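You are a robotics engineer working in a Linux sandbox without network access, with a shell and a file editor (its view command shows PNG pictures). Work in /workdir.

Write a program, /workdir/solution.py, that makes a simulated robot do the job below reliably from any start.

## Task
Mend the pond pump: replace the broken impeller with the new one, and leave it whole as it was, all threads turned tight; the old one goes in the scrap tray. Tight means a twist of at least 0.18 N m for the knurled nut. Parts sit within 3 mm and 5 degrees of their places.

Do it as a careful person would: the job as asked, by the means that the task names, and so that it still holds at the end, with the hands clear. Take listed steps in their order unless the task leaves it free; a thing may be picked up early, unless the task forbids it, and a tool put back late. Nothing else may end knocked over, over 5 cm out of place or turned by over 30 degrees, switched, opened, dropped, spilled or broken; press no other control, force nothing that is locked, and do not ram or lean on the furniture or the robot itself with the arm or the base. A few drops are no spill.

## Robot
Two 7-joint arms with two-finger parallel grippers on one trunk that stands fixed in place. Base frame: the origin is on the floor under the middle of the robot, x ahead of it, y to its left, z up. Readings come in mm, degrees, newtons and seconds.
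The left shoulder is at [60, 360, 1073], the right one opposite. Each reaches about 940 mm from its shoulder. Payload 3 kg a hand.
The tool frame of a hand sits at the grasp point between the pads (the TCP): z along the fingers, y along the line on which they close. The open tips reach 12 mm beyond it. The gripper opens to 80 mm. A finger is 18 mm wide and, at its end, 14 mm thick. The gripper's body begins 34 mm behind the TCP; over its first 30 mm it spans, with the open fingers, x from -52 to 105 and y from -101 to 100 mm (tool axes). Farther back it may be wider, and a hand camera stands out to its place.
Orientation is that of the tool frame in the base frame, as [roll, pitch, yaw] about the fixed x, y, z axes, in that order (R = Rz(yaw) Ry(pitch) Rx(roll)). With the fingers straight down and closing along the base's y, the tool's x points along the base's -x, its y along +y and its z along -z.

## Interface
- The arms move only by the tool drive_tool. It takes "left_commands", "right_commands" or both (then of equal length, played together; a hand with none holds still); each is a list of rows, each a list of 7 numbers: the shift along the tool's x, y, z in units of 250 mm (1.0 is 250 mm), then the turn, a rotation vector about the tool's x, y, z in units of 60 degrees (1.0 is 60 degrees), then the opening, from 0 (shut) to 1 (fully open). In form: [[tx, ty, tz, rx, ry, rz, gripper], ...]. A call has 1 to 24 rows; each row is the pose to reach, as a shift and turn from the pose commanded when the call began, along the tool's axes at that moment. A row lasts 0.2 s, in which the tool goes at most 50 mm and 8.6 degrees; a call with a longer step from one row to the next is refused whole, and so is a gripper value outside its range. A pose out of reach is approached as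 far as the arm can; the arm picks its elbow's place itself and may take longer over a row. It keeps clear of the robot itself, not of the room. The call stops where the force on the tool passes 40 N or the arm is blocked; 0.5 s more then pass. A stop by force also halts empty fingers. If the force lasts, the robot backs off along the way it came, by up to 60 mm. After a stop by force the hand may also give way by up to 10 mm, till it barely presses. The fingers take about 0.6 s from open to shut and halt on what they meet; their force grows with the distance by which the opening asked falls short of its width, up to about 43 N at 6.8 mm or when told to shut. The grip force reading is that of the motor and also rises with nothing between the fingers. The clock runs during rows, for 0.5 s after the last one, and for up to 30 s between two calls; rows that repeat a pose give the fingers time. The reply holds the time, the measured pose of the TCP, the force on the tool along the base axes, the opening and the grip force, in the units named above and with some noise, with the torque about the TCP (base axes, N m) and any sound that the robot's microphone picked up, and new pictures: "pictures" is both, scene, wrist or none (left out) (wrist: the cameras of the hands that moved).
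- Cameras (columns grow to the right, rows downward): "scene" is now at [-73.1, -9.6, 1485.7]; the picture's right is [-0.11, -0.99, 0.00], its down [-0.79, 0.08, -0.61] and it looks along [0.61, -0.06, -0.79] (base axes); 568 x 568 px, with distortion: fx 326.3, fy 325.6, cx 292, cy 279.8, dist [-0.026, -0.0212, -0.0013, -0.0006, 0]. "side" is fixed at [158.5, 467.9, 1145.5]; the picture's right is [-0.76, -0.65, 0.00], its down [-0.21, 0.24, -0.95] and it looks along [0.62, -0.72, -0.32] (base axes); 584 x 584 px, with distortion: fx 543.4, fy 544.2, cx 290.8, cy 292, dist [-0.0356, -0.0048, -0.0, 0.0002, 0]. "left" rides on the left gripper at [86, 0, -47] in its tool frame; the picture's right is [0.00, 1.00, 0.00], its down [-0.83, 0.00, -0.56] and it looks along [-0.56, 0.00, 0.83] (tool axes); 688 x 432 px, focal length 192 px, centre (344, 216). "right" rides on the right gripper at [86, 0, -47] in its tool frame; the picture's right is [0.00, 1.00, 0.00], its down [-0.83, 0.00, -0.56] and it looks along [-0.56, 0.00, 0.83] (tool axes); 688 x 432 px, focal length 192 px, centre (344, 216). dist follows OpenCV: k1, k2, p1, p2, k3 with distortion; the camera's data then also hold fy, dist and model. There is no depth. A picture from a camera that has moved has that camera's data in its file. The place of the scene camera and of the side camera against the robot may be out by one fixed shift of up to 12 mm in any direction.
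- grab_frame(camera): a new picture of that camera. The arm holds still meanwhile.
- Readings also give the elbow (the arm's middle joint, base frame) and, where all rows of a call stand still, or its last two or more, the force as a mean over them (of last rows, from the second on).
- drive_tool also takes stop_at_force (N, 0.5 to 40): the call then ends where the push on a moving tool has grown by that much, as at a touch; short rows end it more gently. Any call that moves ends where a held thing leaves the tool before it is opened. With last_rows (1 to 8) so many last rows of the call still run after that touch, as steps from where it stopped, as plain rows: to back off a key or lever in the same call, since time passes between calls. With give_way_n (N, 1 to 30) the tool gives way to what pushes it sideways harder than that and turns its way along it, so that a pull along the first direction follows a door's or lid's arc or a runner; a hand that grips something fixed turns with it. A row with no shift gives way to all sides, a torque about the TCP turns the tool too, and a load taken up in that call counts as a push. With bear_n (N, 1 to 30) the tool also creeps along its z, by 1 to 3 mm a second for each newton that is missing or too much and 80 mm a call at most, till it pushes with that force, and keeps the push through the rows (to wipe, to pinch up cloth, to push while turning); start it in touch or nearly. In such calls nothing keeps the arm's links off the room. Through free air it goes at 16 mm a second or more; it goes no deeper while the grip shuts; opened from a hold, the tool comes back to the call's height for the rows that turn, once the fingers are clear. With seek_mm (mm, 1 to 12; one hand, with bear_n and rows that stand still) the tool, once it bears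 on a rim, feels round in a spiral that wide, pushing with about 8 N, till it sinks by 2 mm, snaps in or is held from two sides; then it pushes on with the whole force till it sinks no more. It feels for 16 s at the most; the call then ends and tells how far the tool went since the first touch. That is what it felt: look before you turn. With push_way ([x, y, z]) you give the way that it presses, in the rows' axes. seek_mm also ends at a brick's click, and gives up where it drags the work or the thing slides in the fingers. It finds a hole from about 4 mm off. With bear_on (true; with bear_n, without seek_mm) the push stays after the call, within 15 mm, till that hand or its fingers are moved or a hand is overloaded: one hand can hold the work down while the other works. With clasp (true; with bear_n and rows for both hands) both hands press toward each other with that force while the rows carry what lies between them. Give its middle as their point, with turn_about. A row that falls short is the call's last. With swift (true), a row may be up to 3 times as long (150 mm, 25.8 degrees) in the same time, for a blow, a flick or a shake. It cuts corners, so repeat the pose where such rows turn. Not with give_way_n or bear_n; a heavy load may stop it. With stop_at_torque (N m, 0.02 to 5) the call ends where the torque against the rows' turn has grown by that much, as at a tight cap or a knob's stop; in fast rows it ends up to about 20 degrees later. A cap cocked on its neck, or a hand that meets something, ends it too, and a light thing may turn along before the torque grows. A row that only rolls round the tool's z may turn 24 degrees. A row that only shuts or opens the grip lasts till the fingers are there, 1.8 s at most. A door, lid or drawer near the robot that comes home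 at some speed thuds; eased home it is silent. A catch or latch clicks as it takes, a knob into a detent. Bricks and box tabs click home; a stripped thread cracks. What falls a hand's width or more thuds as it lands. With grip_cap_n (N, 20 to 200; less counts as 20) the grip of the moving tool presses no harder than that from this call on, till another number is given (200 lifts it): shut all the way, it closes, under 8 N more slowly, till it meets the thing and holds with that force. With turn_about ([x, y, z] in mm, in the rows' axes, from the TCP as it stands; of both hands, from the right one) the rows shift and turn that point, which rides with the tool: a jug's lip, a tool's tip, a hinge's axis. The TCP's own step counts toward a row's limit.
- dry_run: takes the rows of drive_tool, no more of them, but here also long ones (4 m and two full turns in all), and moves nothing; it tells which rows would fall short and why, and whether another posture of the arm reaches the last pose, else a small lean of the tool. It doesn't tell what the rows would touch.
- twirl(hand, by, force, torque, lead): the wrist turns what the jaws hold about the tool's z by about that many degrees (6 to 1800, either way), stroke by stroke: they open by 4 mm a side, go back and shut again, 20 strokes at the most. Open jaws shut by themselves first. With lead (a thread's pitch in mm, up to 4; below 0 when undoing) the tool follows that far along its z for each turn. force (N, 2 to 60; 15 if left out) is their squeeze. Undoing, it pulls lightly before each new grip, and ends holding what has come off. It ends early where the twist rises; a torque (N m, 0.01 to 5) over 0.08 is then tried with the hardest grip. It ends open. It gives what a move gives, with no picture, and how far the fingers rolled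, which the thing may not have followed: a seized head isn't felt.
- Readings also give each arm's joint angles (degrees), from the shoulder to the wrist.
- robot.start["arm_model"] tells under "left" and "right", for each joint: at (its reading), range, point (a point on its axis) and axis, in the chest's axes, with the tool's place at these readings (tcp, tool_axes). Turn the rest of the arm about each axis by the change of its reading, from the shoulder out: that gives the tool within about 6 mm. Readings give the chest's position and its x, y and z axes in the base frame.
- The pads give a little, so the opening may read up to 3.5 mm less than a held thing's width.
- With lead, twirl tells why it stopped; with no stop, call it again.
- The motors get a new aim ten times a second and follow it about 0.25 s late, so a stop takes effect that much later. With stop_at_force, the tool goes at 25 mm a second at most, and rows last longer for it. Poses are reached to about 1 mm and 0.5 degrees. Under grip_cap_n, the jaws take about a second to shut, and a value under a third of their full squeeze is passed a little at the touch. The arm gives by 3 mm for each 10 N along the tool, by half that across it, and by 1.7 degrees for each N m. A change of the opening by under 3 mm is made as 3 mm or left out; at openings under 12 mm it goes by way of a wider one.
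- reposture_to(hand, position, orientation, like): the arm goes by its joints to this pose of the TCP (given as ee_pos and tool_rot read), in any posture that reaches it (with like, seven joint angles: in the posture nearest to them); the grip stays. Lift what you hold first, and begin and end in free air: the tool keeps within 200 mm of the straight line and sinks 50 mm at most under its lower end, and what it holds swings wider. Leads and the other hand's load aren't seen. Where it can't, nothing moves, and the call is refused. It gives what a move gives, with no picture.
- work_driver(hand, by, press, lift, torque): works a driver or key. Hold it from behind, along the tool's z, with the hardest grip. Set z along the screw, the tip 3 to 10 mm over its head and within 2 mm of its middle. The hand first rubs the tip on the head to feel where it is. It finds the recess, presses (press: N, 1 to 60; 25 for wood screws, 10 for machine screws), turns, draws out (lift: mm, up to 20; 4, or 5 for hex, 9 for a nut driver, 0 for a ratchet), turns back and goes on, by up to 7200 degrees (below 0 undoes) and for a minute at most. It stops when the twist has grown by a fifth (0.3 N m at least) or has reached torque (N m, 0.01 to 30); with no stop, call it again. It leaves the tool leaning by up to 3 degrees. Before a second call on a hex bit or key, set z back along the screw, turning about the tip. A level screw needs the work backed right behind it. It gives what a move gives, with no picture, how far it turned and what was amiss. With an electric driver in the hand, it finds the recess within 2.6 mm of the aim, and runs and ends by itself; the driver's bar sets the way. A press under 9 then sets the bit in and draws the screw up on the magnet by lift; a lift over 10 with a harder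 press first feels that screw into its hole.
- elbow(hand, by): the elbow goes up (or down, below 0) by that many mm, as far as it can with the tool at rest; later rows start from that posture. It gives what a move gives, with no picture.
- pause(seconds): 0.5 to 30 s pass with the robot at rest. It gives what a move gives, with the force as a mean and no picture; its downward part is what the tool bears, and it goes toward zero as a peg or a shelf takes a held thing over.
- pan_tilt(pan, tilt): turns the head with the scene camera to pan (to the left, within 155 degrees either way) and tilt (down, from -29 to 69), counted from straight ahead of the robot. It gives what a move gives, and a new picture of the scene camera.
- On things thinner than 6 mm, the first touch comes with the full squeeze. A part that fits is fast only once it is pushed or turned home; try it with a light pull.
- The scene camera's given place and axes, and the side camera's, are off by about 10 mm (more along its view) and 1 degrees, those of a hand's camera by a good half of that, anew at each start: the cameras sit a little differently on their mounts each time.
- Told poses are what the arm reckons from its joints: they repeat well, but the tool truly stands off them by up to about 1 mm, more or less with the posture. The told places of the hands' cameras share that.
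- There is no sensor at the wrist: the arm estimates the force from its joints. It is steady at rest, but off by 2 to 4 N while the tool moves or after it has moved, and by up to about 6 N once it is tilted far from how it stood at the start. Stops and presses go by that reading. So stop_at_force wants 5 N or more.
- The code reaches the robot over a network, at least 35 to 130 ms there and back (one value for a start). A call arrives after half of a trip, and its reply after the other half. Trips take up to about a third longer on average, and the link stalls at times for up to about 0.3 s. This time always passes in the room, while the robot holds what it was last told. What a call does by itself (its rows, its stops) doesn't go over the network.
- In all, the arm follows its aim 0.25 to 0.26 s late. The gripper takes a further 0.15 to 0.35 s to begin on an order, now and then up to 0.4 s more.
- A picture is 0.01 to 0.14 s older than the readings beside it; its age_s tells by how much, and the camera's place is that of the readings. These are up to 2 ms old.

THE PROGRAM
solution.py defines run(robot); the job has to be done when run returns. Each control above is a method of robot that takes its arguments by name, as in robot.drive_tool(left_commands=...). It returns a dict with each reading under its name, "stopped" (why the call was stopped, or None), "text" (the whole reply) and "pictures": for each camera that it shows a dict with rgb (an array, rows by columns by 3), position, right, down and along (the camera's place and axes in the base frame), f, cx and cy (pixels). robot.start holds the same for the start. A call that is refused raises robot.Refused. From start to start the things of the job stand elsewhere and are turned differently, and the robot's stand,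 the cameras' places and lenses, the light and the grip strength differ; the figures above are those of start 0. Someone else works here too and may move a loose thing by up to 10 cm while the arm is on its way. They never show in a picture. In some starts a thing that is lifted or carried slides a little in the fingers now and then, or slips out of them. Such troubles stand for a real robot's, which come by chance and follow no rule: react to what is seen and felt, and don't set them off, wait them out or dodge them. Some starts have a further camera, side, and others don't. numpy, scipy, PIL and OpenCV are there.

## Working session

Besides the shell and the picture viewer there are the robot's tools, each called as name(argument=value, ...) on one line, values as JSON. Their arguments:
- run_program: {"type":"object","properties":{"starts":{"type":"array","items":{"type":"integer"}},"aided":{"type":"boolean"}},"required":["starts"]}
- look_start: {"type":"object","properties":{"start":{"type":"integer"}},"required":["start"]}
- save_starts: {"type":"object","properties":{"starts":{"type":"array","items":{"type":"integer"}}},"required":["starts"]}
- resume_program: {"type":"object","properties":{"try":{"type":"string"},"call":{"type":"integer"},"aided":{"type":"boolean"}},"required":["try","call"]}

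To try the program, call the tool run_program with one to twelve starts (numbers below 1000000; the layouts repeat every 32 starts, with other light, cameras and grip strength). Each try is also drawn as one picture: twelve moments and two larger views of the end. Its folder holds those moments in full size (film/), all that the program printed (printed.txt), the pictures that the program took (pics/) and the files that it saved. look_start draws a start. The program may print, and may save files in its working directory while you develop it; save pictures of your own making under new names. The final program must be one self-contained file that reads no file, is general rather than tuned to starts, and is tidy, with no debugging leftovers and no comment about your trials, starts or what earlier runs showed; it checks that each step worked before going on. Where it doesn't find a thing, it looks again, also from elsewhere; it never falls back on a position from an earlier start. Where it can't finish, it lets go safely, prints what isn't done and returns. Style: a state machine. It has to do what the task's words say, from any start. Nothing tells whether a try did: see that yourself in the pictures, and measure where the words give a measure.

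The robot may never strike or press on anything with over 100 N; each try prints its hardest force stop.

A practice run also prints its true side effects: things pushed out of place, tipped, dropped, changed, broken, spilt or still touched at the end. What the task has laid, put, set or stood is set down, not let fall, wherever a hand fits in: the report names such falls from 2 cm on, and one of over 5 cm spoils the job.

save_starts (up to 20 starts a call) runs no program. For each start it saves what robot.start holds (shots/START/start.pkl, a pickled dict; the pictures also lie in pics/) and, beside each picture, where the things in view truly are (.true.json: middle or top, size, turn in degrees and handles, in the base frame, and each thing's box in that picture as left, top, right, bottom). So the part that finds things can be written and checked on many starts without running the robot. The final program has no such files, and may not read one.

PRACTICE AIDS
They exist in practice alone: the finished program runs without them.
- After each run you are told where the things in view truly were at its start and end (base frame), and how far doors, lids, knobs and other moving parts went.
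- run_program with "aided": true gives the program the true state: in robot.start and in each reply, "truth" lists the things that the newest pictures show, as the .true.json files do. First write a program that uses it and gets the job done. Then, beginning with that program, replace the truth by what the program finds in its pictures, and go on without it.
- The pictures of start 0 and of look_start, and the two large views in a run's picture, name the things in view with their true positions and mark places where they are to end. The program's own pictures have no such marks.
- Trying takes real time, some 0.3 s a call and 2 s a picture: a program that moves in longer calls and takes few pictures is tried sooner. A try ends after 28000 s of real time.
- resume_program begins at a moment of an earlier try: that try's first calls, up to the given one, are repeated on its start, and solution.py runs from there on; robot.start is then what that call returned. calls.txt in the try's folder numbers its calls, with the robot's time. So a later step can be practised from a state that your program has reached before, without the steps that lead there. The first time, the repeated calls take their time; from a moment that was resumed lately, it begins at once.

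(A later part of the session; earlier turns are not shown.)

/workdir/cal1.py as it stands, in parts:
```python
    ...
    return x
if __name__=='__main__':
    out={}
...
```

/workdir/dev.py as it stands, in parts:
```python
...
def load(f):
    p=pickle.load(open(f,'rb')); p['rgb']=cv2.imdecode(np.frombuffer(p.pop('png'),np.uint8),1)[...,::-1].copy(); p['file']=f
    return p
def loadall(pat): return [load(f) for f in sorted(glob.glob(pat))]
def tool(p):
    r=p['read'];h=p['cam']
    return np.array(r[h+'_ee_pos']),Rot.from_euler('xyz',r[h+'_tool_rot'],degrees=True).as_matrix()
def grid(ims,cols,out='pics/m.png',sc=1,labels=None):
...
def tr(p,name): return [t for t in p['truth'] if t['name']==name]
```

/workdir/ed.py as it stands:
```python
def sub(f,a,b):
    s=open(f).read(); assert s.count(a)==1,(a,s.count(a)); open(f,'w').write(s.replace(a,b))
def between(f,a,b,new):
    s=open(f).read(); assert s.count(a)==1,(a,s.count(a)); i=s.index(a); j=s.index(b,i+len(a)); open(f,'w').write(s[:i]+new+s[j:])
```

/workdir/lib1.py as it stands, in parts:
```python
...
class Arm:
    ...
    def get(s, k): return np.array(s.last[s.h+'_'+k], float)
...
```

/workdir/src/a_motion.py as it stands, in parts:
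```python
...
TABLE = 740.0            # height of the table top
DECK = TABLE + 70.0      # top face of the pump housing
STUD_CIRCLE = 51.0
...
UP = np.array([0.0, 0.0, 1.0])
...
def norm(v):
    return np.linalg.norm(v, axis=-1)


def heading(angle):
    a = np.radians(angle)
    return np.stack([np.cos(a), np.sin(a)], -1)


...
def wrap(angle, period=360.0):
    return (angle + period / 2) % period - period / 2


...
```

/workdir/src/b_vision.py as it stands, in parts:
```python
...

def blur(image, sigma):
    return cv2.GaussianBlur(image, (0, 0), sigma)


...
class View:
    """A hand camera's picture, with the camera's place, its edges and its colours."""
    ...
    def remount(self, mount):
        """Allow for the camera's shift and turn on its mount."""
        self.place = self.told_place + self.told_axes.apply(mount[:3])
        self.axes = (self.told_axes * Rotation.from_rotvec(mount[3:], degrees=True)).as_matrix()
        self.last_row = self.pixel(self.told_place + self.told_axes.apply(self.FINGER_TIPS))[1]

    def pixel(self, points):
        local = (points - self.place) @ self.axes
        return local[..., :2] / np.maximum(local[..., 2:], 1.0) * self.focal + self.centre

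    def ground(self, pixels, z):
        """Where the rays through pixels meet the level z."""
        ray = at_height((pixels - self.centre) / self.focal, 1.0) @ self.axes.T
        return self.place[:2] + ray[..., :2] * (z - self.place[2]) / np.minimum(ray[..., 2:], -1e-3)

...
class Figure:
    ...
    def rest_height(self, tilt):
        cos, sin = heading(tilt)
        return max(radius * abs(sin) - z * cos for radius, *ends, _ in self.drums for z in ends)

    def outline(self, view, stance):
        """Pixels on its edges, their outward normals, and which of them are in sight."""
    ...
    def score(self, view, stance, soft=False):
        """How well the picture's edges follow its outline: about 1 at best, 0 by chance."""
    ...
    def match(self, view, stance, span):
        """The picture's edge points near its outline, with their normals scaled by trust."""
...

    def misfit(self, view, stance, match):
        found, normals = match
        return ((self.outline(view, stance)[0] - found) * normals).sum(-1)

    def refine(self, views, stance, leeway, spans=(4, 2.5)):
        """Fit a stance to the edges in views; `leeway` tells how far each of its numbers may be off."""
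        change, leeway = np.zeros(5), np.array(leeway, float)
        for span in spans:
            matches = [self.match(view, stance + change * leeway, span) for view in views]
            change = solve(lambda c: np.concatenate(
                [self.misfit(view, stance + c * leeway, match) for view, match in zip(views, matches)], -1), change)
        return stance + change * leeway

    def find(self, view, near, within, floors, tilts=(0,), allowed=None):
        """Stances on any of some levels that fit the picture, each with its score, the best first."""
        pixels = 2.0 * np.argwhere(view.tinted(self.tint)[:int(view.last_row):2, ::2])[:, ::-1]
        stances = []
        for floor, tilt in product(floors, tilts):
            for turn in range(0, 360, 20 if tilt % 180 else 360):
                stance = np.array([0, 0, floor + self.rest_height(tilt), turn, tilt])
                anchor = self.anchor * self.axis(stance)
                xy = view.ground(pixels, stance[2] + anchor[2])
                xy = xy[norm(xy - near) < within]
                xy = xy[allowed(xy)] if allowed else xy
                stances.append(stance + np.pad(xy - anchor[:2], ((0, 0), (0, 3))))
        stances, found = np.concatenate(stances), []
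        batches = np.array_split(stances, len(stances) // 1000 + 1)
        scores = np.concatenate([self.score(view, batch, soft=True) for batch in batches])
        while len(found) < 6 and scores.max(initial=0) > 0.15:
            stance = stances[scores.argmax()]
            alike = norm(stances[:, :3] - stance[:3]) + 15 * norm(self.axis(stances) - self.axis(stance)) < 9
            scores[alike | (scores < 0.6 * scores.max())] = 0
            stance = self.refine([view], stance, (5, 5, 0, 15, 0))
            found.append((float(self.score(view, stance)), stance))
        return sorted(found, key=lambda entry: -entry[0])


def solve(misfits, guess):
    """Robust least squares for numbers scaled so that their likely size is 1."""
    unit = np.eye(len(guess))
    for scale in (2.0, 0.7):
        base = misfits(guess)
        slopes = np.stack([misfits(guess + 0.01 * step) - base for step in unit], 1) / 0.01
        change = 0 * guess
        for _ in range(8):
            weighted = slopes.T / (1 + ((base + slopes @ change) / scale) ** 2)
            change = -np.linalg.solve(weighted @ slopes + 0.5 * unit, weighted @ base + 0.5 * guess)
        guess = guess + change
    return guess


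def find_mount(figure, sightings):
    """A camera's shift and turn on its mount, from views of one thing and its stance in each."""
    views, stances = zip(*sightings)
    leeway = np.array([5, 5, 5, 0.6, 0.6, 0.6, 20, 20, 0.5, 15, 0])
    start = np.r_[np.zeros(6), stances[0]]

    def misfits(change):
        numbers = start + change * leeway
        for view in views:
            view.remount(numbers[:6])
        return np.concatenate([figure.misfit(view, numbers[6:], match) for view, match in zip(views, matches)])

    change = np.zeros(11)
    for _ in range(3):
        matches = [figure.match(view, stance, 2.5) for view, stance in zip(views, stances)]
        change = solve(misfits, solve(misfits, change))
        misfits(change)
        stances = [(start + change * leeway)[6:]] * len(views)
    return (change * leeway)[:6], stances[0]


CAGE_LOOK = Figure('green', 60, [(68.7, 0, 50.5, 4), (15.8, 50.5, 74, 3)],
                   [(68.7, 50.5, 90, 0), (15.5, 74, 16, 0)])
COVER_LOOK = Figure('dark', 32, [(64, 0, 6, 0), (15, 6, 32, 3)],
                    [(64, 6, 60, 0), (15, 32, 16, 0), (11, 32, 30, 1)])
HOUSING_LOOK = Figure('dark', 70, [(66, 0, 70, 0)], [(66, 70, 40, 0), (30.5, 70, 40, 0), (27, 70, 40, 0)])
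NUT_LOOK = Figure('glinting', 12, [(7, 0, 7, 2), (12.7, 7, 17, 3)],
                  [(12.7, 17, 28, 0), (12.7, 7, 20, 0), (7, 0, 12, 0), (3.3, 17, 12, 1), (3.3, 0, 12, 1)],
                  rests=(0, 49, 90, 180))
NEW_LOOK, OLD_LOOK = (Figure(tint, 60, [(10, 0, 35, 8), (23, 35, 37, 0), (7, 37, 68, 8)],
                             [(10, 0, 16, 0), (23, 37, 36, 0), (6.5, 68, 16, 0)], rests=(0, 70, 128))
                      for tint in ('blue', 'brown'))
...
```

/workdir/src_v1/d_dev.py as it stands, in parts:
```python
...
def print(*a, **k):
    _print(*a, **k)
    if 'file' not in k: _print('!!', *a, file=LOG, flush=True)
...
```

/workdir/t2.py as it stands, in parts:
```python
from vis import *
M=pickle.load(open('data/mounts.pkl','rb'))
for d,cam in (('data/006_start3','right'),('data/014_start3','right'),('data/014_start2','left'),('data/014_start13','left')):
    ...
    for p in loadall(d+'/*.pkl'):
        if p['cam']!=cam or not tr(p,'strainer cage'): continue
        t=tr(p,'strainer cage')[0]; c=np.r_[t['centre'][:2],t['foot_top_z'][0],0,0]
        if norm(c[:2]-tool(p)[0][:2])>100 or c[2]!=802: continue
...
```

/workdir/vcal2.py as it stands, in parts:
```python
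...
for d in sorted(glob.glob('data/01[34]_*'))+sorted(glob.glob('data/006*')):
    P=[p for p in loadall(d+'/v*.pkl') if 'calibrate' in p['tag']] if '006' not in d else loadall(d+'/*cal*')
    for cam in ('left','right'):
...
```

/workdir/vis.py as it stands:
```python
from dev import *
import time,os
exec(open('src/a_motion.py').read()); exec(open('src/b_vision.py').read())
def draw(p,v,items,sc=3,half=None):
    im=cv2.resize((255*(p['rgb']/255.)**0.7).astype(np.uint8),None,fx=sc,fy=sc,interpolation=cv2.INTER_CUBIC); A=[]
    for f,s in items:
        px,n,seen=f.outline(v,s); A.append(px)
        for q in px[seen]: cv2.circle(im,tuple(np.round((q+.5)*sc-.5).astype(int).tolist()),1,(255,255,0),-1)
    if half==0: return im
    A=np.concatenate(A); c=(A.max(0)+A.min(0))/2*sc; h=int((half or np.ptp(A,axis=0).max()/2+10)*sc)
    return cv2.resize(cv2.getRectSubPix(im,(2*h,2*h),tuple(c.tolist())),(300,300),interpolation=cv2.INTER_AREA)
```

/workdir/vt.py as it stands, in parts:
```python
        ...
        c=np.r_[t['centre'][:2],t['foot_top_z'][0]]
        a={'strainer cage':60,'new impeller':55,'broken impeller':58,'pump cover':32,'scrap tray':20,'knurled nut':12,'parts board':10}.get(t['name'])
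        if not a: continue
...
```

```bash
cd /workdir && python3 - <<'E'
from ed import *
sub('src/b_vision.py',"20, 20, 0.5, 15, 0]","20, 20, 0, 15, 0]")
E
cat > vcal.py <<'E'
from vis import *
import sys
out={}; M=pickle.load(open('data/mounts.pkl','rb'))
for d,cam in M:
    if '006' in d: continue
    Q=[p for p in loadall(d+'/v*.pkl') if 'calibrate' in p['tag'] and p['cam']==cam][:6]
    t=tr(Q[0],'strainer cage')[0]; c=np.array(t['centre'][:2]); z=t['foot_top_z'][0]; S=[]
    for p in Q:
        v=View(p); f=CAGE_LOOK.find(v,c,25,[z-8,z,z+8]); S.append((v,CAGE_LOOK.refine([v],f[0][1],(5,5,5,0,0))))
    S[0]=(S[0][0],CAGE_LOOK.refine([S[0][0]],np.r_[S[0][0].ground(S[0][0].pixel(S[0][1][:3]+50*UP),z+50),z,0,0],(5,5,0,0,0),(8,4)))
    for sel in ([0,1,2,3,4,5],[0,1,2,3]):
        m,s=find_mount(CAGE_LOOK,[S[i] for i in sel])
        for v,_ in S: v.remount(m)
        E=np.array([CAGE_LOOK.refine([v],s,(5,5,5,0,0))-s for v,_ in S])[:,:3]
        print(d[5:].ljust(12),cam[0],m,s[:2]-c,'xy',norm(E[:,:2]).round(1),'z',E[:,2].round(1))
    out[d,cam]=m
pickle.dump(out,open('data/mounts2.pkl','wb'))
E
python3 vcal.py
```

```text
013_start0   r [ 0.46 -2.46 -5.03 -1.19  0.33  0.36] [ 0.68 -0.43] xy [0.4 0.1 0.1 0.9 1.  1.2] z [ 0.7 -0.3 -0.   0.5  0.4 -0.7]
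013_start0   r [ 1.01 -0.96 -5.94 -0.65  0.29  0.15] [ 0.7  -0.63] xy [1.6 0.3 0.5 1.5 1.7 1. ] z [ 1.1 -0.1  0.3  1.1  0.9 -0.7]
013_start2   l [ 1.86  6.72 -0.48 -0.34  0.71 -0.44] [0.28 0.24] xy [0.3 0.2 0.1 0.2 0.1 0.5] z [-0.2 -0.3  0.1  0.1 -0.  -0.1]
013_start2   l [ 7.31 13.83 -2.02 -0.52  0.15  0.12] [ 0.44 -0.18] xy [0.5 0.1 0.7 0.3 0.6 0.4] z [-0.3 -1.5 -0.9 -1.5  0.6 -0. ]
013_start24  r [ 0.27 -3.42  6.11 -0.02  0.16 -0.38] [-0.08 -0.2 ] xy [0.7 0.1 0.2 0.1 0.2 0.1] z [-1.6 -0.1  0.  -0.1 -0.   0.1]
013_start24  r [ 1.51 -4.7  10.45  0.57 -0.27 -0.22] [-0.06 -0.02] xy [0.4 1.2 1.2 1.4 1.1 1.5] z [-7.5 -0.6 -0.4  1.1 -0.2 -4.2]
013_start5   l [-5.29  3.85  0.83 -0.63  0.27  0.8 ] [0.31 0.26] xy [0.2 0.  0.2 0.2 0.1 0.1] z [ 0.   0.3  0.1 -0.2 -0.2 -0.1]
013_start5   l [-9.07  7.    1.88 -1.26  0.2   0.39] [-1.05  0.31] xy [1.6 0.3 0.3 0.9 1.1 0.8] z [-1.2 -0.  -1.2  0.4 -0.   0.2]
014_start0   r [ 0.04  0.44 -4.31 -0.43  0.5  -0.23] [ 0.52 -0.67] xy [0.4 0.  0.  0.  0.1 0.1] z [ 0.3 -0.2  0.  -0.   0.   0. ]
014_start0   r [ 0.56 -2.08 -5.   -1.04  0.36  0.15] [ 0.28 -0.36] xy [0.7 0.3 0.1 0.7 1.  0.7] z [ 0.8 -0.3 -0.   0.3  0.4 -0.8]
014_start1   l [ 1.15  1.26  3.93 -0.32  0.29 -0.08] [-0.57  0.25] xy [0.3 0.  0.1 0.  0.2 0.2] z [ 0.7  0.1 -0.2 -0.1 -0.3  0.2]
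014_start1   l [ 5.14  6.2   6.38  0.96 -0.7  -0.51] [-0.98  0.18] xy [0.5 1.7 1.3 1.1 1.1 1.6] z [ 0.1 -1.1 -0.9 -0.9 -0.8  1.2]
014_start13  l [-1.13 -0.72  4.17  0.14  0.82 -0.09] [0.33 0.28] xy [0.5 0.2 0.1 0.1 0.1 0. ] z [ 0.3 -0.1 -0.1  0.2 -0.1 -0. ]
014_start13  l [-0.4  -0.96  4.13  0.08  0.55  0.31] [0.36 0.24] xy [0.5 0.1 0.1 0.1 0.2 0.6] z [ 0.3 -0.1 -0.1  0.2 -0.1 -0.1]
014_start2   l [ 1.94  6.73 -0.54 -0.35  0.66 -0.33] [0.23 0.31] xy [0.2 0.2 0.1 0.2 0.3 0.5] z [ 0.1 -0.3  0.1  0.1 -0.  -0.2]
014_start2   l [ 7.18 12.84 -2.42 -0.98  0.17  0.1 ] [ 0.24 -0.5 ] xy [0.3 0.3 0.9 0.3 0.2 0.2] z [ 0.7 -0.8 -1.2 -1.1 -0.6  1.1]
014_start22  r [ 4.78 -3.34 -2.49  0.42  0.16 -0.25] [ 0.16 -0.23] xy [0.4 0.1 0.2 0.1 0.1 0. ] z [ 0.2  0.  -0.2  0.3 -0.1  0.2]
014_start22  r [ 9.09 -6.74 -5.44  1.05  0.49  0.15] [ 0.14 -0.15] xy [1.1 0.7 1.1 0.8 0.4 0.5] z [-2.2  0.9 -1.7 -0.5 -0.8  0.3]
014_start24  r [ 0.49 -2.95  6.1   0.13  0.02 -0.26] [-0.15 -0.17] xy [0.3 0.1 0.2 0.  0.1 0. ] z [ 0.2 -0.1  0.1  0.1 -0.2  0. ]
014_start24  r [ 1.9  -3.43 10.95  1.16 -0.55 -0.41] [-0.09  0.05] xy [0.8 0.8 1.3 1.7 0.3 0.5] z [-8.1 -0.4 -1.   1.4 -0.9 -1.1]
014_start26  l [ 0.9   2.39 -4.35 -0.57 -0.44  0.05] [-0.03  0.25] xy [0.1 0.1 0.1 0.2 0.1 0.2] z [ 0.1 -0.2 -0.1 -0.1  0.2 -0.1]
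014_start26  l [ 2.47  2.51 -7.98 -1.69 -1.05 -0.78] [0.06 0.08] xy [2.5 0.7 0.3 0.6 0.5 0.5] z [ 5.4  3.7  4.1  3.8 -0.3  1.9]
014_start26  r [ 7.04  3.63 -0.24  0.18  0.07 -0.61] [-0.25  0.02] xy [0.3 0.2 0.  0.2 0.3 0. ] z [ 0.  -0.4  0.3 -0.1 -0.3  0.2]
014_start26  r [14.39  8.   -1.06  0.69 -0.3  -0.55] [-0.61 -0.26] xy [0.1 1.  0.6 0.7 0.8 0.1] z [ 0.3 -1.2 -0.1 -1.1  0.6  0.4]
014_start3   r [ -1.54  -0.11 -10.54   0.    -0.38  -0.28] [-0.66  1.27] xy [1.7 0.  0.2 0.1 0.2 0.2] z [-1.5  0.  -0.2 -0.  -0.3 -0. ]
014_start3   r [ -3.77  -0.09 -17.98   0.03  -0.77  -0.42] [-0.74  1.61] xy [4.4 1.9 2.5 0.8 1.4 1. ] z [ 4.1  2.4  2.4  0.7  0.7 -1.1]
014_start4   l [ 0.91 -3.72  2.86 -0.51 -0.14 -0.07] [-0.02 -0.13] xy [0.2 0.1 0.1 0.1 0.2 0.2] z [-0.4 -0.1  0.   0.1 -0.2  0. ]
014_start4   l [ 1.27 -6.44  2.4  -1.21 -0.24 -0.18] [-0.09 -0.32] xy [0.  0.1 1.1 0.8 1.  0.6] z [-0.2 -0.1  0.2  0.2  0.  -0.9]
014_start5   l [-4.76  3.57  0.77 -0.74  0.13  0.74] [0.28 0.34] xy [0.1 0.1 0.2 0.3 0.2 0. ] z [ 0.1 -0.1  0.2 -0.2 -0.2  0.2]
014_start5   l [-8.98  9.09  1.66 -0.62  0.16  0.35] [-0.64  0.42] xy [0.9 0.3 0.7 0.8 1.1 0.6] z [ 0.2  0.4 -0.1  0.7  0.3  0.5]
014_start7   r [ -4.89   1.98 -13.71   0.12   0.07   0.01] [ 0.46 -0.23] xy [1.1 0.1 0.1 0.2 0.3 0.1] z [-1.3 -0.4 -0.2  0.4 -0.1  0.1]
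014_start7   r [ -7.56   3.76 -22.53   0.36  -0.4   -0.08] [0.29 0.13] xy [5.5 0.4 0.2 0.2 1.2 0.6] z [ 5.9  0.1 -0.3  0.9  1.7 -0.4]
014_start9   l [ 1.61  6.4  -7.65  0.18  0.15  0.23] [-0.04  0.78] xy [0.1 0.1 0.2 0.2 0.1 0.1] z [ 0.3 -0.1 -0.2 -0.1  0.  -0.1]
014_start9   l [  2.41   6.64 -14.21  -1.62   0.24   0.11] [-0.51  1.18] xy [0.4 1.5 0.7 0.5 1.  0.9] z [ 0.7  0.3 -0.1  1.4 -1.8  0.7]
014_start9   r [ 6.01  1.76 -7.65  0.36 -0.2   0.83] [-0.97 -1.23] xy [0.4 0.8 1.  0.3 0.3 1. ] z [-0.6 -0.7 -0.9  0.4  0.2  0.4]
014_start9   r [ 10.31   2.66 -13.89   0.49  -0.25  -0.46] [-0.84 -1.46] xy [4.  0.4 0.2 0.8 1.  1.7] z [ 4.6 -0.6  0.5  1.5  0.   1.9]
```

```bash
cd /workdir && python3 - <<'E'
from ed import *
f='src/b_vision.py'
sub(f,"""    for scale in (2.0, 0.7):
        base = misfits(guess)
""","""    for _ in range(2):
        base = misfits(guess)
""")
sub(f,"""            weighted = slopes.T / (1 + ((base + slopes @ change) / scale) ** 2)
""","""            rest = base + slopes @ change
            scale = max(0.7, 1.5 * abs(rest).sum() / (np.count_nonzero(rest) + 1))
            weighted = slopes.T / (1 + (rest / scale) ** 2)
""")
sub(f,"spans=(4, 2.5)","spans=(6, 3.5, 2.5)")
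sub(f,"tilts=(0,), allowed=None)","tilts=(0,), allowed=None, leeway=(5, 5, 0, 15, 0))")
sub(f,"self.refine([view], stance, (5, 5, 0, 15, 0))","self.refine([view], stance, leeway)")
sub(f,"solve(misfits, solve(misfits, change))","solve(misfits, change)")
sub(f,"def find_mount(figure, sightings):","def find_mount(figure, sightings, floor):")
sub(f,"""    start = np.r_[np.zeros(6), stances[0]]
""","""    start = np.r_[np.zeros(6), stances[0]]
    start[8] = floor + figure.rest_height(start[10])
""")
E
cat > vcal.py <<'E'
from vis import *
import sys
out={}; M=pickle.load(open('data/mounts.pkl','rb'))
for d,cam in M:
    if '006' in d: continue
    Q=[p for p in loadall(d+'/v*.pkl') if 'calibrate' in p['tag'] and p['cam']==cam][:6]
    t=tr(Q[0],'strainer cage')[0]; c=np.array(t['centre'][:2]); z=t['foot_top_z'][0]; S=[]; sc=[]
    for p in Q:
        v=View(p); f=CAGE_LOOK.find(v,c,25,[z-8,z,z+8],leeway=(5,5,5,0,0)); S.append((v,f[0][1])); sc.append(f[0][0])
    for sel in ([0,1,2,3,4,5],[0,1,2,3]):
        for v,_ in S: v.remount(np.zeros(6))
        m,s=find_mount(CAGE_LOOK,[S[i] for i in sel],z)
        for v,_ in S: v.remount(m)
        E=np.array([CAGE_LOOK.refine([v],s,(5,5,5,0,0))-s for v,_ in S])[:,:3]
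        print(d[5:].ljust(12),cam[0],m.round(1),'xy',norm(E[:,:2]).round(1),'z',E[:,2].round(1),'%.2f'%min(sc))
    out[d,cam]=m
pickle.dump(out,open('data/mounts2.pkl','wb'))
E
python3 vcal.py
```

```text
013_start0   r [-0.4  0.5 -4.2 -0.4  0.7 -0.5] xy [0.2 0.  0.4 0.1 0.  0.1] z [ 0.1 -0.3 -0.1  0.2 -0.1  0. ] 0.78
013_start0   r [ 0.5 -0.2 -4.6 -0.6  0.3  0.2] xy [0.4 0.9 0.7 0.1 0.5 0.8] z [ 0.4 -0.8 -0.3  0.3  0.1 -0.1] 0.78
013_start2   l [ 1.9  6.7 -0.5 -0.3  0.7 -0.4] xy [0.4 0.2 0.  0.2 0.1 0.4] z [-0.3 -0.3  0.1  0.1 -0.  -0.1] 0.81
013_start2   l [ 2.6  6.9 -0.6 -0.3  0.4 -0.1] xy [0.2 0.1 0.2 0.1 0.1 0.9] z [-0.2 -0.3  0.1  0.1  0.   0. ] 0.81
013_start24  r [ 0.3 -3.4  6.1 -0.   0.2 -0.4] xy [0.7 0.1 0.2 0.1 0.2 0.1] z [-1.6 -0.1  0.  -0.1 -0.   0.1] 0.82
013_start24  r [ 0.9 -3.1  6.   0.1 -0.1 -0.1] xy [0.4 0.1 0.1 0.1 0.4 0.6] z [-1.5 -0.   0.1  0.   0.1  0.3] 0.82
013_start5   l [-5.3  3.8  0.8 -0.6  0.3  0.8] xy [0.3 0.1 0.2 0.2 0.1 0.1] z [ 0.1  0.3  0.1 -0.2 -0.2 -0.1] 0.71
013_start5   l [-5.7  3.7  0.9 -0.7  0.4  0.5] xy [0.3 1.  0.1 0.1 0.1 0.4] z [ 0.  -0.1  0.  -0.3 -0.2 -0.2] 0.71
014_start0   r [-0.   0.4 -4.3 -0.4  0.5 -0.2] xy [0.4 0.2 0.1 0.1 0.1 0. ] z [ 0.3 -0.2  0.  -0.   0.   0. ] 0.77
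014_start0   r [ 0.6  0.5 -4.3 -0.4  0.3  0.2] xy [0.3 0.1 0.1 0.1 0.1 0.5] z [ 0.3 -0.2  0.1  0.   0.   0. ] 0.77
014_start1   l [ 1.1  1.2  3.9 -0.3  0.3 -0.1] xy [0.3 0.  0.1 0.  0.2 0.2] z [ 0.7  0.1 -0.2 -0.1 -0.3  0.2] 0.81
014_start1   l [ 1.4  2.   3.9 -0.1  0.2  0.1] xy [0.2 0.  0.  0.  0.2 0.5] z [ 0.7  0.1 -0.2 -0.1 -0.3  0.5] 0.81
014_start13  l [-1.1 -0.7  4.2  0.1  0.8 -0.1] xy [0.5 0.2 0.1 0.2 0.1 0. ] z [ 0.3 -0.1 -0.1  0.2 -0.1 -0. ] 0.78
014_start13  l [-0.4 -0.9  4.2  0.1  0.5  0.3] xy [0.5 0.2 0.1 0.1 0.1 0.6] z [ 0.3 -0.1 -0.1  0.2 -0.1 -0.1] 0.78
014_start2   l [ 2.   6.8 -0.5 -0.3  0.7 -0.3] xy [0.2 0.2 0.1 0.1 0.3 0.5] z [ 0.1 -0.3  0.1  0.1 -0.1 -0.2] 0.80
014_start2   l [ 2.4  6.9 -0.6 -0.3  0.5 -0.2] xy [0.1 0.2 0.2 0.1 0.2 0.7] z [ 0.1 -0.3  0.1  0.1 -0.  -0.1] 0.80
014_start22  r [ 4.8 -3.3 -2.5  0.4  0.2 -0.2] xy [0.4 0.1 0.2 0.1 0.1 0. ] z [ 0.2  0.  -0.2  0.3 -0.2  0.2] 0.82
014_start22  r [ 5.1 -3.2 -2.4  0.4  0.  -0.1] xy [0.2 0.1 0.1 0.1 0.3 0.3] z [ 0.1 -0.  -0.3  0.2 -0.2  0.2] 0.82
014_start24  r [ 0.5 -2.9  6.1  0.1  0.  -0.3] xy [1.3 0.1 0.2 0.  0.1 0. ] z [-1.3 -0.   0.1  0.1 -0.2  0. ] 0.83
014_start24  r [ 0.8 -3.2  6.2  0.1 -0.1 -0. ] xy [1.4 0.1 0.1 0.1 0.1 0.2] z [-1.4 -0.1  0.1  0.  -0.3 -0.1] 0.83
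014_start26  l [ 0.9  2.4 -4.4 -0.6 -0.4  0. ] xy [0.1 0.1 0.1 0.2 0.1 0.2] z [ 0.1 -0.2 -0.1 -0.1  0.2 -0.1] 0.80
014_start26  l [ 0.3  2.4 -4.5 -0.6 -0.2 -0.3] xy [0.3 0.1 0.1 0.1 0.2 0.5] z [ 0.2 -0.1  0.   0.   0.3 -0.1] 0.80
014_start26  r [ 7.   3.7 -0.2  0.2  0.1 -0.6] xy [0.3 1.3 0.  0.2 0.3 0. ] z [-0.  -0.7  0.3 -0.2 -0.3  0.2] 0.82
014_start26  r [ 7.6  3.5 -0.2  0.1 -0.1 -0.4] xy [0.3 1.2 0.1 0.2 0.3 0.4] z [-0.1 -0.7  0.3 -0.2 -0.3  0.2] 0.82
014_start3   r [ -1.5  -0.  -10.6   0.   -0.4  -0.3] xy [1.6 0.  0.2 0.1 0.1 0.2] z [-1.5  0.1 -0.1 -0.  -0.3  0. ] 0.79
014_start3   r [ -1.6   0.  -10.7   0.1  -0.4  -0.2] xy [1.4 0.  0.  0.  0.1 0.4] z [-1.4  0.1 -0.1  0.1 -0.1  0.1] 0.79
014_start4   l [ 0.8 -3.7  2.9 -0.5 -0.1 -0.1] xy [0.2 0.1 0.1 0.2 0.2 0.1] z [-0.5 -0.1  0.   0.1 -0.1  0.1] 0.80
014_start4   l [ 0.7 -3.5  2.8 -0.4 -0.1 -0.1] xy [0.  0.1 0.1 0.1 0.2 0.3] z [-0.4 -0.1  0.   0.1 -0.1  0.1] 0.80
014_start5   l [-4.8  3.6  0.8 -0.7  0.1  0.7] xy [0.1 1.2 0.2 0.3 0.2 0. ] z [ 0.2 -0.6  0.2 -0.2 -0.2  0.2] 0.77
014_start5   l [-5.4  3.8  0.8 -0.7  0.4  0.4] xy [0.2 1.1 0.2 0.2 0.3 0.6] z [ 0.2 -0.5  0.2 -0.2 -0.2  0.3] 0.77
014_start7   r [ -4.9   2.1 -13.7   0.2   0.1   0. ] xy [1.  0.1 0.1 0.2 1.9 0.1] z [-1.3 -0.4 -0.2  0.4 -0.8  0.2] 0.83
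014_start7   r [ -4.8   2.4 -13.9   0.2   0.    0.1] xy [1.  0.1 0.1 0.2 1.9 0.2] z [-1.2 -0.2 -0.1  0.5 -0.6  0.4] 0.83
014_start9   l [ 1.6  6.4 -7.6  0.2  0.1  0.2] xy [0.1 0.1 0.2 0.2 0.1 0.1] z [ 0.3 -0.1 -0.2 -0.1  0.  -0.1] 0.82
014_start9   l [ 1.4  6.4 -7.8  0.2  0.2  0.2] xy [0.2 0.1 0.  0.1 0.3 0.4] z [ 0.4 -0.  -0.1  0.   0.1 -0.1] 0.82
014_start9   r [ 6.4  1.8 -7.8  0.4 -0.3  0.9] xy [0.2 0.7 0.8 0.4 0.4 1.1] z [-0.5 -0.6 -0.6  0.6  0.2  0.5] 0.79
014_start9   r [ 4.4  1.  -7.9  0.2  0.4 -0. ] xy [0.3 0.6 0.6 0.4 0.4 1.9] z [-0.4 -0.6 -0.6  0.6 -0.   0.1] 0.79
```

```bash
cd /workdir && python3 - <<'E'
from ed import *
f='src/b_vision.py'
s=open(f).read()
a=s.index("    def refine("); b=s.index("    def find(")
s=s[:a]+'''    def refine(self, views, stance, leeway):
        """Fit a stance to the edges in views; `leeway` tells how far each of its numbers may be off."""
        leeway, change = np.array(leeway, float), np.zeros(5)
        for spread, soft in ((0.6, True), (0.35, True), (0.2, False), (0.12, False)):
            trials = change + spread * SCATTER * (leeway > 0)
            scores = sum(self.score(view, stance + trials * leeway, soft) for view in views)
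            change = trials[np.argsort(scores)[-3:]].mean(0)
        for span in (2.0, 1.75):
            matches = [self.match(view, stance + change * leeway, span) for view in views]
            change = solve(lambda c: self.misfits(views, stance + c * leeway, matches), change)
        return stance + change * leeway

'''+s[b:]
a=s.index("    def misfit("); b=s.index("    def refine(")
s=s[:a]+'''    def misfits(self, views, stance, matches):
        return np.concatenate([((self.outline(view, stance)[0] - found) * normals).sum(-1)
                               for view, (found, normals) in zip(views, matches)])

'''+s[b:]
s=s.replace("np.concatenate([figure.misfit(view, numbers[6:], match) for view, match in zip(views, matches)])","figure.misfits(views, numbers[6:], matches)")
s=s.replace("def blur(","SCATTER = np.random.default_rng(0).normal(size=(120, 5))\n\n\ndef blur(",1)
s=s.replace("leeway=(5, 5, 0, 15, 0))","leeway=(3, 3, 0, 15, 0))")
open(f,'w').write(s)
E
sed -i 's/for sel in (.*/for sel in ([0,1,2,3,4,5],):/' vcal.py; python3 vcal.py
cat > vev.py <<'E'
# accuracy and ring offsets at true stances
from vis import *
import sys,collections
M=pickle.load(open('data/mounts2.pkl','rb'))
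LOOK={'strainer cage':CAGE_LOOK,'pump cover':COVER_LOOK,'knurled nut':NUT_LOOK,'new impeller':NEW_LOOK,'broken impeller':OLD_LOOK,'pump housing':HOUSING_LOOK}
def axis_of(t): return np.array(t['centre'][:2]) + 6.9 * heading(t['yaw'] + 180) + 14.8 * heading(t['yaw'] - 90)
def cases(names,dist=12,pat='data/01[3-9]_*'):
  for d in sorted(glob.glob(pat)):
    for f in sorted(glob.glob(d+'/v*.pkl')):
        p=load(f)
        if (d,p['cam']) not in M or 'calibrate' in p['tag'] or p['held']: continue
        W=[q['where'] for q in p['parts']]
        for t in p['truth']:
            n=t['name']
            if n not in names or t['tilt']>3: continue
            c=np.r_[axis_of(t) if n=='pump housing' else t['centre'][:2],t['foot_top_z'][0],0,0]
            if norm(c[:2]-tool(p)[0][:2])>dist: continue
            on=c[2]>750
            if n!='strainer cage' and (on or n=='pump housing') and W[0]=='pump': continue
            if (n=='pump housing' or on and 'impeller' in n) and W[1]=='pump': continue
            yield p,View(p,M[d,p['cam']]),t,c,n+(' on' if on else '')
if __name__=='__main__':
    R=collections.defaultdict(list); O=collections.defaultdict(list); bad=[]
    for p,v,t,c,key in cases(sys.argv[1:] or LOOK):
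        f=LOOK[t['name']]; t0=time.time(); r=f.find(v,c[:2]+[3,-4],20,[c[2]]); dt=time.time()-t0
        if not r: bad.append((9,draw(p,v,[(f,c)]),p['file'][9:21]+' none')); R[key].append([9,9,0,0,dt,0]); continue
        sc,s=r[0]; ax=tool(p)[1][:2,:2]; other=max([a for a,b in r if norm(b[:2]-s[:2])>3],default=0)
        sz=f.refine([v],s,(2,2,3,0,0))
        R[key].append([*((s-c)[:2]@ax),sc,other,dt,sz[2]-s[2]])
        bad.append((norm((s-c)[:2])-2*sc,draw(p,v,[(f,s)]),p['file'][9:21]+' %.2f %.1f'%(sc,norm((s-c)[:2]))))
        m=f.match(v,s,2.5); w=norm(m[1]); e=-f.misfits([v],s,[m])/(w+1e-9)*norm(s[:3]+f.height[:,None]*UP-v.place)/v.focal; seen=f.outline(v,s)[2]
        for i in np.flatnonzero(seen): O[key,f.radius[i],f.height[i] if not f.flank[i] else -1,int(wrap(f.angle[i]+45)//90%4%2 and 1 or wrap(f.angle[i]+45)//90%4)].append((e[i],w[i]))
    for k,x in R.items():
        x=np.array(x); print(k,len(x),'med',np.median(x[:,:2],0),'sd',x[:,:2].std(0),'score',np.percentile(x[:,2],[0,10,50]),'2nd %.2f t %.2f'%(x[:,3].max(),x[:,4].mean()),'dz',np.percentile(x[:,5],[5,50,95]))
        for r,h in sorted({q[1:3] for q in O if q[0]==k}):
            print('      r',r,'h',h,*['| %s %5.2f w%.2f'%(n,np.median(y[y[:,1]>.3,0]),y[:,1].mean()) for j,n in enumerate(('near','side','far')) for y in [np.array(O.get((k,r,h,j),[]))] if len(y)>10])
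    bad.sort(key=lambda b:-b[0]); grid([b[1] for b in bad[:18]],6,labels=[b[2] for b in bad[:18]])
E
python3 vev.py 2>&1 | grep -v Warn
```

```text
013_start0   r [-0.4  0.5 -4.2 -0.4  0.7 -0.5] xy [0.3 0.  0.4 0.1 0.1 0.1] z [ 0.2 -0.4 -0.1  0.1 -0.1  0.1] 0.78
013_start2   l [ 1.9  6.7 -0.5 -0.3  0.7 -0.4] xy [0.3 0.2 0.  0.2 0.1 0.4] z [-0.2 -0.4  0.   0.1 -0.1 -0.1] 0.80
013_start24  r [ 0.3 -3.4  6.1 -0.   0.2 -0.4] xy [0.9 0.1 0.2 0.2 0.1 0.1] z [-1.9 -0.1  0.  -0.1 -0.1  0.1] 0.82
013_start5   l [-5.3  3.9  0.8 -0.6  0.3  0.8] xy [0.2 1.6 0.3 0.2 0.1 0.1] z [-0.  -0.4  0.1 -0.2 -0.2 -0.1] 0.79
014_start0   r [-0.   0.5 -4.3 -0.4  0.5 -0.2] xy [0.4 1.9 0.1 0.1 0.2 0. ] z [ 0.3 -1.   0.  -0.  -0.   0. ] 0.77
014_start1   l [ 1.1  1.2  3.9 -0.3  0.3 -0.1] xy [0.4 0.  0.1 0.1 0.3 0.2] z [ 0.7  0.1 -0.2 -0.1 -0.3  0.2] 0.81
014_start13  l [-1.1 -0.7  4.2  0.1  0.8 -0.1] xy [0.5 0.2 0.2 0.2 0.1 0. ] z [ 0.3 -0.1 -0.1  0.2 -0.1 -0. ] 0.77
014_start2   l [ 2.   6.7 -0.5 -0.4  0.7 -0.3] xy [0.1 0.2 0.  0.2 0.3 0.5] z [ 0.1 -0.3  0.1  0.1 -0.1 -0.2] 0.80
014_start22  r [ 4.8 -3.3 -2.5  0.4  0.2 -0.3] xy [0.4 0.1 0.2 0.1 0.1 0.1] z [ 0.2  0.  -0.2  0.2 -0.2  0.2] 0.82
014_start24  r [ 0.5 -2.9  6.1  0.1  0.  -0.3] xy [1.5 0.1 0.2 0.1 0.1 0. ] z [-1.7 -0.1  0.1  0.1 -0.2  0. ] 0.82
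014_start26  l [ 0.9  2.4 -4.4 -0.6 -0.4  0. ] xy [0.1 0.2 0.2 0.2 0.1 0.2] z [-0.  -0.2 -0.1 -0.1  0.2 -0.2] 0.80
014_start26  r [ 7.   3.7 -0.2  0.2  0.1 -0.6] xy [0.2 1.7 0.1 0.2 0.2 0. ] z [ 0.2 -1.2  0.3 -0.2 -0.4  0.2] 0.81
014_start3   r [ -1.6  -0.1 -10.5   0.   -0.4  -0.3] xy [1.8 0.1 0.2 0.2 0.2 0.1] z [-1.7  0.  -0.2 -0.1 -0.3 -0. ] 0.84
014_start4   l [ 0.9 -3.6  2.9 -0.5 -0.1 -0.1] xy [0.2 0.1 0.1 0.2 0.2 0.2] z [-0.5 -0.1 -0.1  0.1 -0.2  0. ] 0.80
014_start5   l [-4.8  3.6  0.8 -0.7  0.1  0.7] xy [0.  0.1 0.2 0.3 0.2 0. ] z [ 0.1 -0.1  0.2 -0.2 -0.2  0.2] 0.78
014_start7   r [ -4.9   2.  -13.7   0.1   0.1  -0. ] xy [1.2 0.1 0.1 0.1 2.2 0.1] z [-1.5 -0.4 -0.2  0.4 -1.1  0.2] 0.82
014_start9   l [ 1.6  6.4 -7.7  0.2  0.1  0.2] xy [0.2 0.1 0.2 0.2 0.1 0.1] z [ 0.2 -0.1 -0.2 -0.   0.  -0.1] 0.82
014_start9   r [ 6.   1.8 -6.9  0.3 -0.2  0.7] xy [1.1 1.7 2.  0.1 0.3 0.3] z [-1.  -1.2 -1.4  0.  -0.2  0.2] 0.80
strainer cage on 31 med [-0.14  0.14] sd [3.14 3.01] score [0.   0.   0.85] 2nd 0.00 t 0.05 dz [-0.67 -0.01  0.18]
      r 15.5 h 74.0 | near  0.00 w0.95 | side  0.16 w0.89 | far  0.31 w0.95
      r 15.8 h -1 | near  0.00 w0.71
      r 68.7 h -1 | near  0.39 w0.99
      r 68.7 h 50.5 | near  0.00 w0.88 | side  0.00 w1.00 | far  0.17 w1.00
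pump cover on 147 med [0.03 0.22] sd [2.11 4.15] score [0.2  0.53 0.79] 2nd 0.25 t 0.05 dz [-0.83 -0.21  0.66]
      r 11.0 h 32.0 | near -0.96 w0.88 | side -0.32 w0.94 | far  0.16 w0.95
      r 15.0 h -1 | near  0.00 w0.88
      r 15.0 h 32.0 | near -0.31 w0.94 | side  0.00 w0.92 | far  0.32 w0.86
      r 64.0 h 6.0 | near  0.19 w0.96 | side -0.41 w0.86 | far -0.41 w0.86
knurled nut on 85 med [-0.58  0.04] sd [3.22 0.69] score [0.32 0.4  0.74] 2nd 0.56 t 0.04 dz [-4.37 -2.25  1.55]
      r 3.3 h 17.0 | near -0.32 w0.97 | side -0.17 w0.91 | far -0.17 w0.90
      r 7.0 h 0.0
      r 12.7 h -1 | near  0.00 w0.94
      r 12.7 h 7.0 | near  0.00 w0.87 | side  0.16 w0.86
      r 12.7 h 17.0 | near -0.35 w0.95 | side -0.48 w0.93 | far -0.34 w0.88
pump housing 47 med [1.57 0.75] sd [6.6  1.08] score [0.23 0.31 0.72] 2nd 0.68 t 0.05 dz [-2.72 -1.05  1.34]
      r 27.0 h 70.0 | near -0.38 w0.87 | side  0.00 w0.82 | far  0.19 w0.74
      r 30.5 h 70.0 | near -0.19 w0.87 | side  0.20 w0.66 | far -0.19 w0.76
      r 66.0 h 70.0 | near -0.19 w0.42 | side -0.38 w0.75 | far -0.19 w0.89
broken impeller on 32 med [0.12 0.27] sd [5.1 4.8] score [0.   0.   0.54] 2nd 0.00 t 0.03 dz [-1.1   0.    1.21]
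      r 6.5 h 68.0 | near  0.84 w0.85 | side  0.17 w0.87 | far  0.00 w0.92
      r 7.0 h -1 | near  0.00 w0.75
      r 10.0 h 0.0 | near  0.24 w0.77 | side  0.00 w0.36
      r 23.0 h 37.0 | near  0.00 w0.90 | side  0.19 w0.83 | far  0.40 w0.82
broken impeller 9 med [0.04 0.12] sd [0.49 0.78] score [0.56 0.59 0.66] 2nd 0.00 t 0.04 dz [-1.59 -0.62  1.39]
      r 6.5 h 68.0 | near  0.95 w0.98 | side  0.00 w0.90 | far -0.42 w1.00
      r 7.0 h -1 | near  0.00 w0.78
      r 10.0 h 0.0 | near  0.30 w0.95
      r 23.0 h 37.0 | near -0.24 w0.97 | side  0.00 w0.97 | far  0.26 w0.89
new impeller 8 med [ 0.07 -0.19] sd [0.57 0.58] score [0.58 0.59 0.66] 2nd 0.00 t 0.04 dz [-2.47 -1.9  -1.37]
      r 6.5 h 68.0 | near  1.24 w0.86 | side -0.17 w0.85 | far -0.83 w0.97
      r 7.0 h -1 | near  0.19 w0.94
      r 10.0 h 0.0 | near -0.24 w0.96 | side  0.00 w0.91
      r 23.0 h 37.0 | near  0.00 w0.94 | side -0.20 w0.94 | far  0.19 w0.80
new impeller on 7 med [0.18 0.32] sd [0.57 0.73] score [0.5  0.51 0.56] 2nd 0.00 t 0.04 dz [0.34 0.64 2.04]
      r 6.5 h 68.0 | near  0.89 w1.00 | side  0.36 w0.96 | far  0.17 w1.00
      r 7.0 h -1 | near  0.17 w0.79
      r 10.0 h 0.0 | near  0.80 w0.75
      r 23.0 h 37.0 | near -0.40 w0.92 | side  0.40 w0.85 | far  0.68 w0.80
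pump cover 12 med [-0.74  0.52] sd [0.55 0.43] score [0.64 0.71 0.82] 2nd 0.00 t 0.04 dz [-1.19 -0.02  0.32]
      r 11.0 h 32.0 | near -0.82 w0.97 | side -0.33 w1.00 | far  0.00 w1.00
      r 15.0 h -1 | near  0.00 w0.92
      r 15.0 h 32.0 | near  0.16 w0.98 | side  0.00 w0.97 | far  0.35 w0.94
      r 64.0 h 6.0 | near  0.00 w0.98 | side -0.18 w0.82 | far -0.70 w0.64
knurled nut 19 med [0.49 0.07] sd [2.92 1.3 ] score [0.37 0.4  0.69] 2nd 0.43 t 0.05 dz [-3.36 -0.94  1.5 ]
      r 3.3 h 17.0 | near -0.51 w1.00 | side -0.32 w0.84 | far -0.17 w0.82
      r 12.7 h -1 | near  0.00 w0.92
      r 12.7 h 7.0 | near -0.85 w0.68 | side -0.17 w0.80
      r 12.7 h 17.0 | near  0.00 w0.93 | side -0.17 w0.91 | far -0.16 w0.85
strainer cage 5 med [ 0.17 -0.19] sd [0.33 0.44] score [0.79 0.8  0.82] 2nd 0.00 t 0.05 dz [-0.83 -0.48 -0.36]
      r 15.5 h 74.0 | near  0.00 w0.99 | side  0.15 w0.87 | far  0.00 w0.95
      r 15.8 h -1 | near  0.00 w0.67
      r 68.7 h -1 | near -0.23 w0.95
      r 68.7 h 50.5 | near  0.20 w0.87 | side -0.35 w0.97 | far  0.00 w0.95
```

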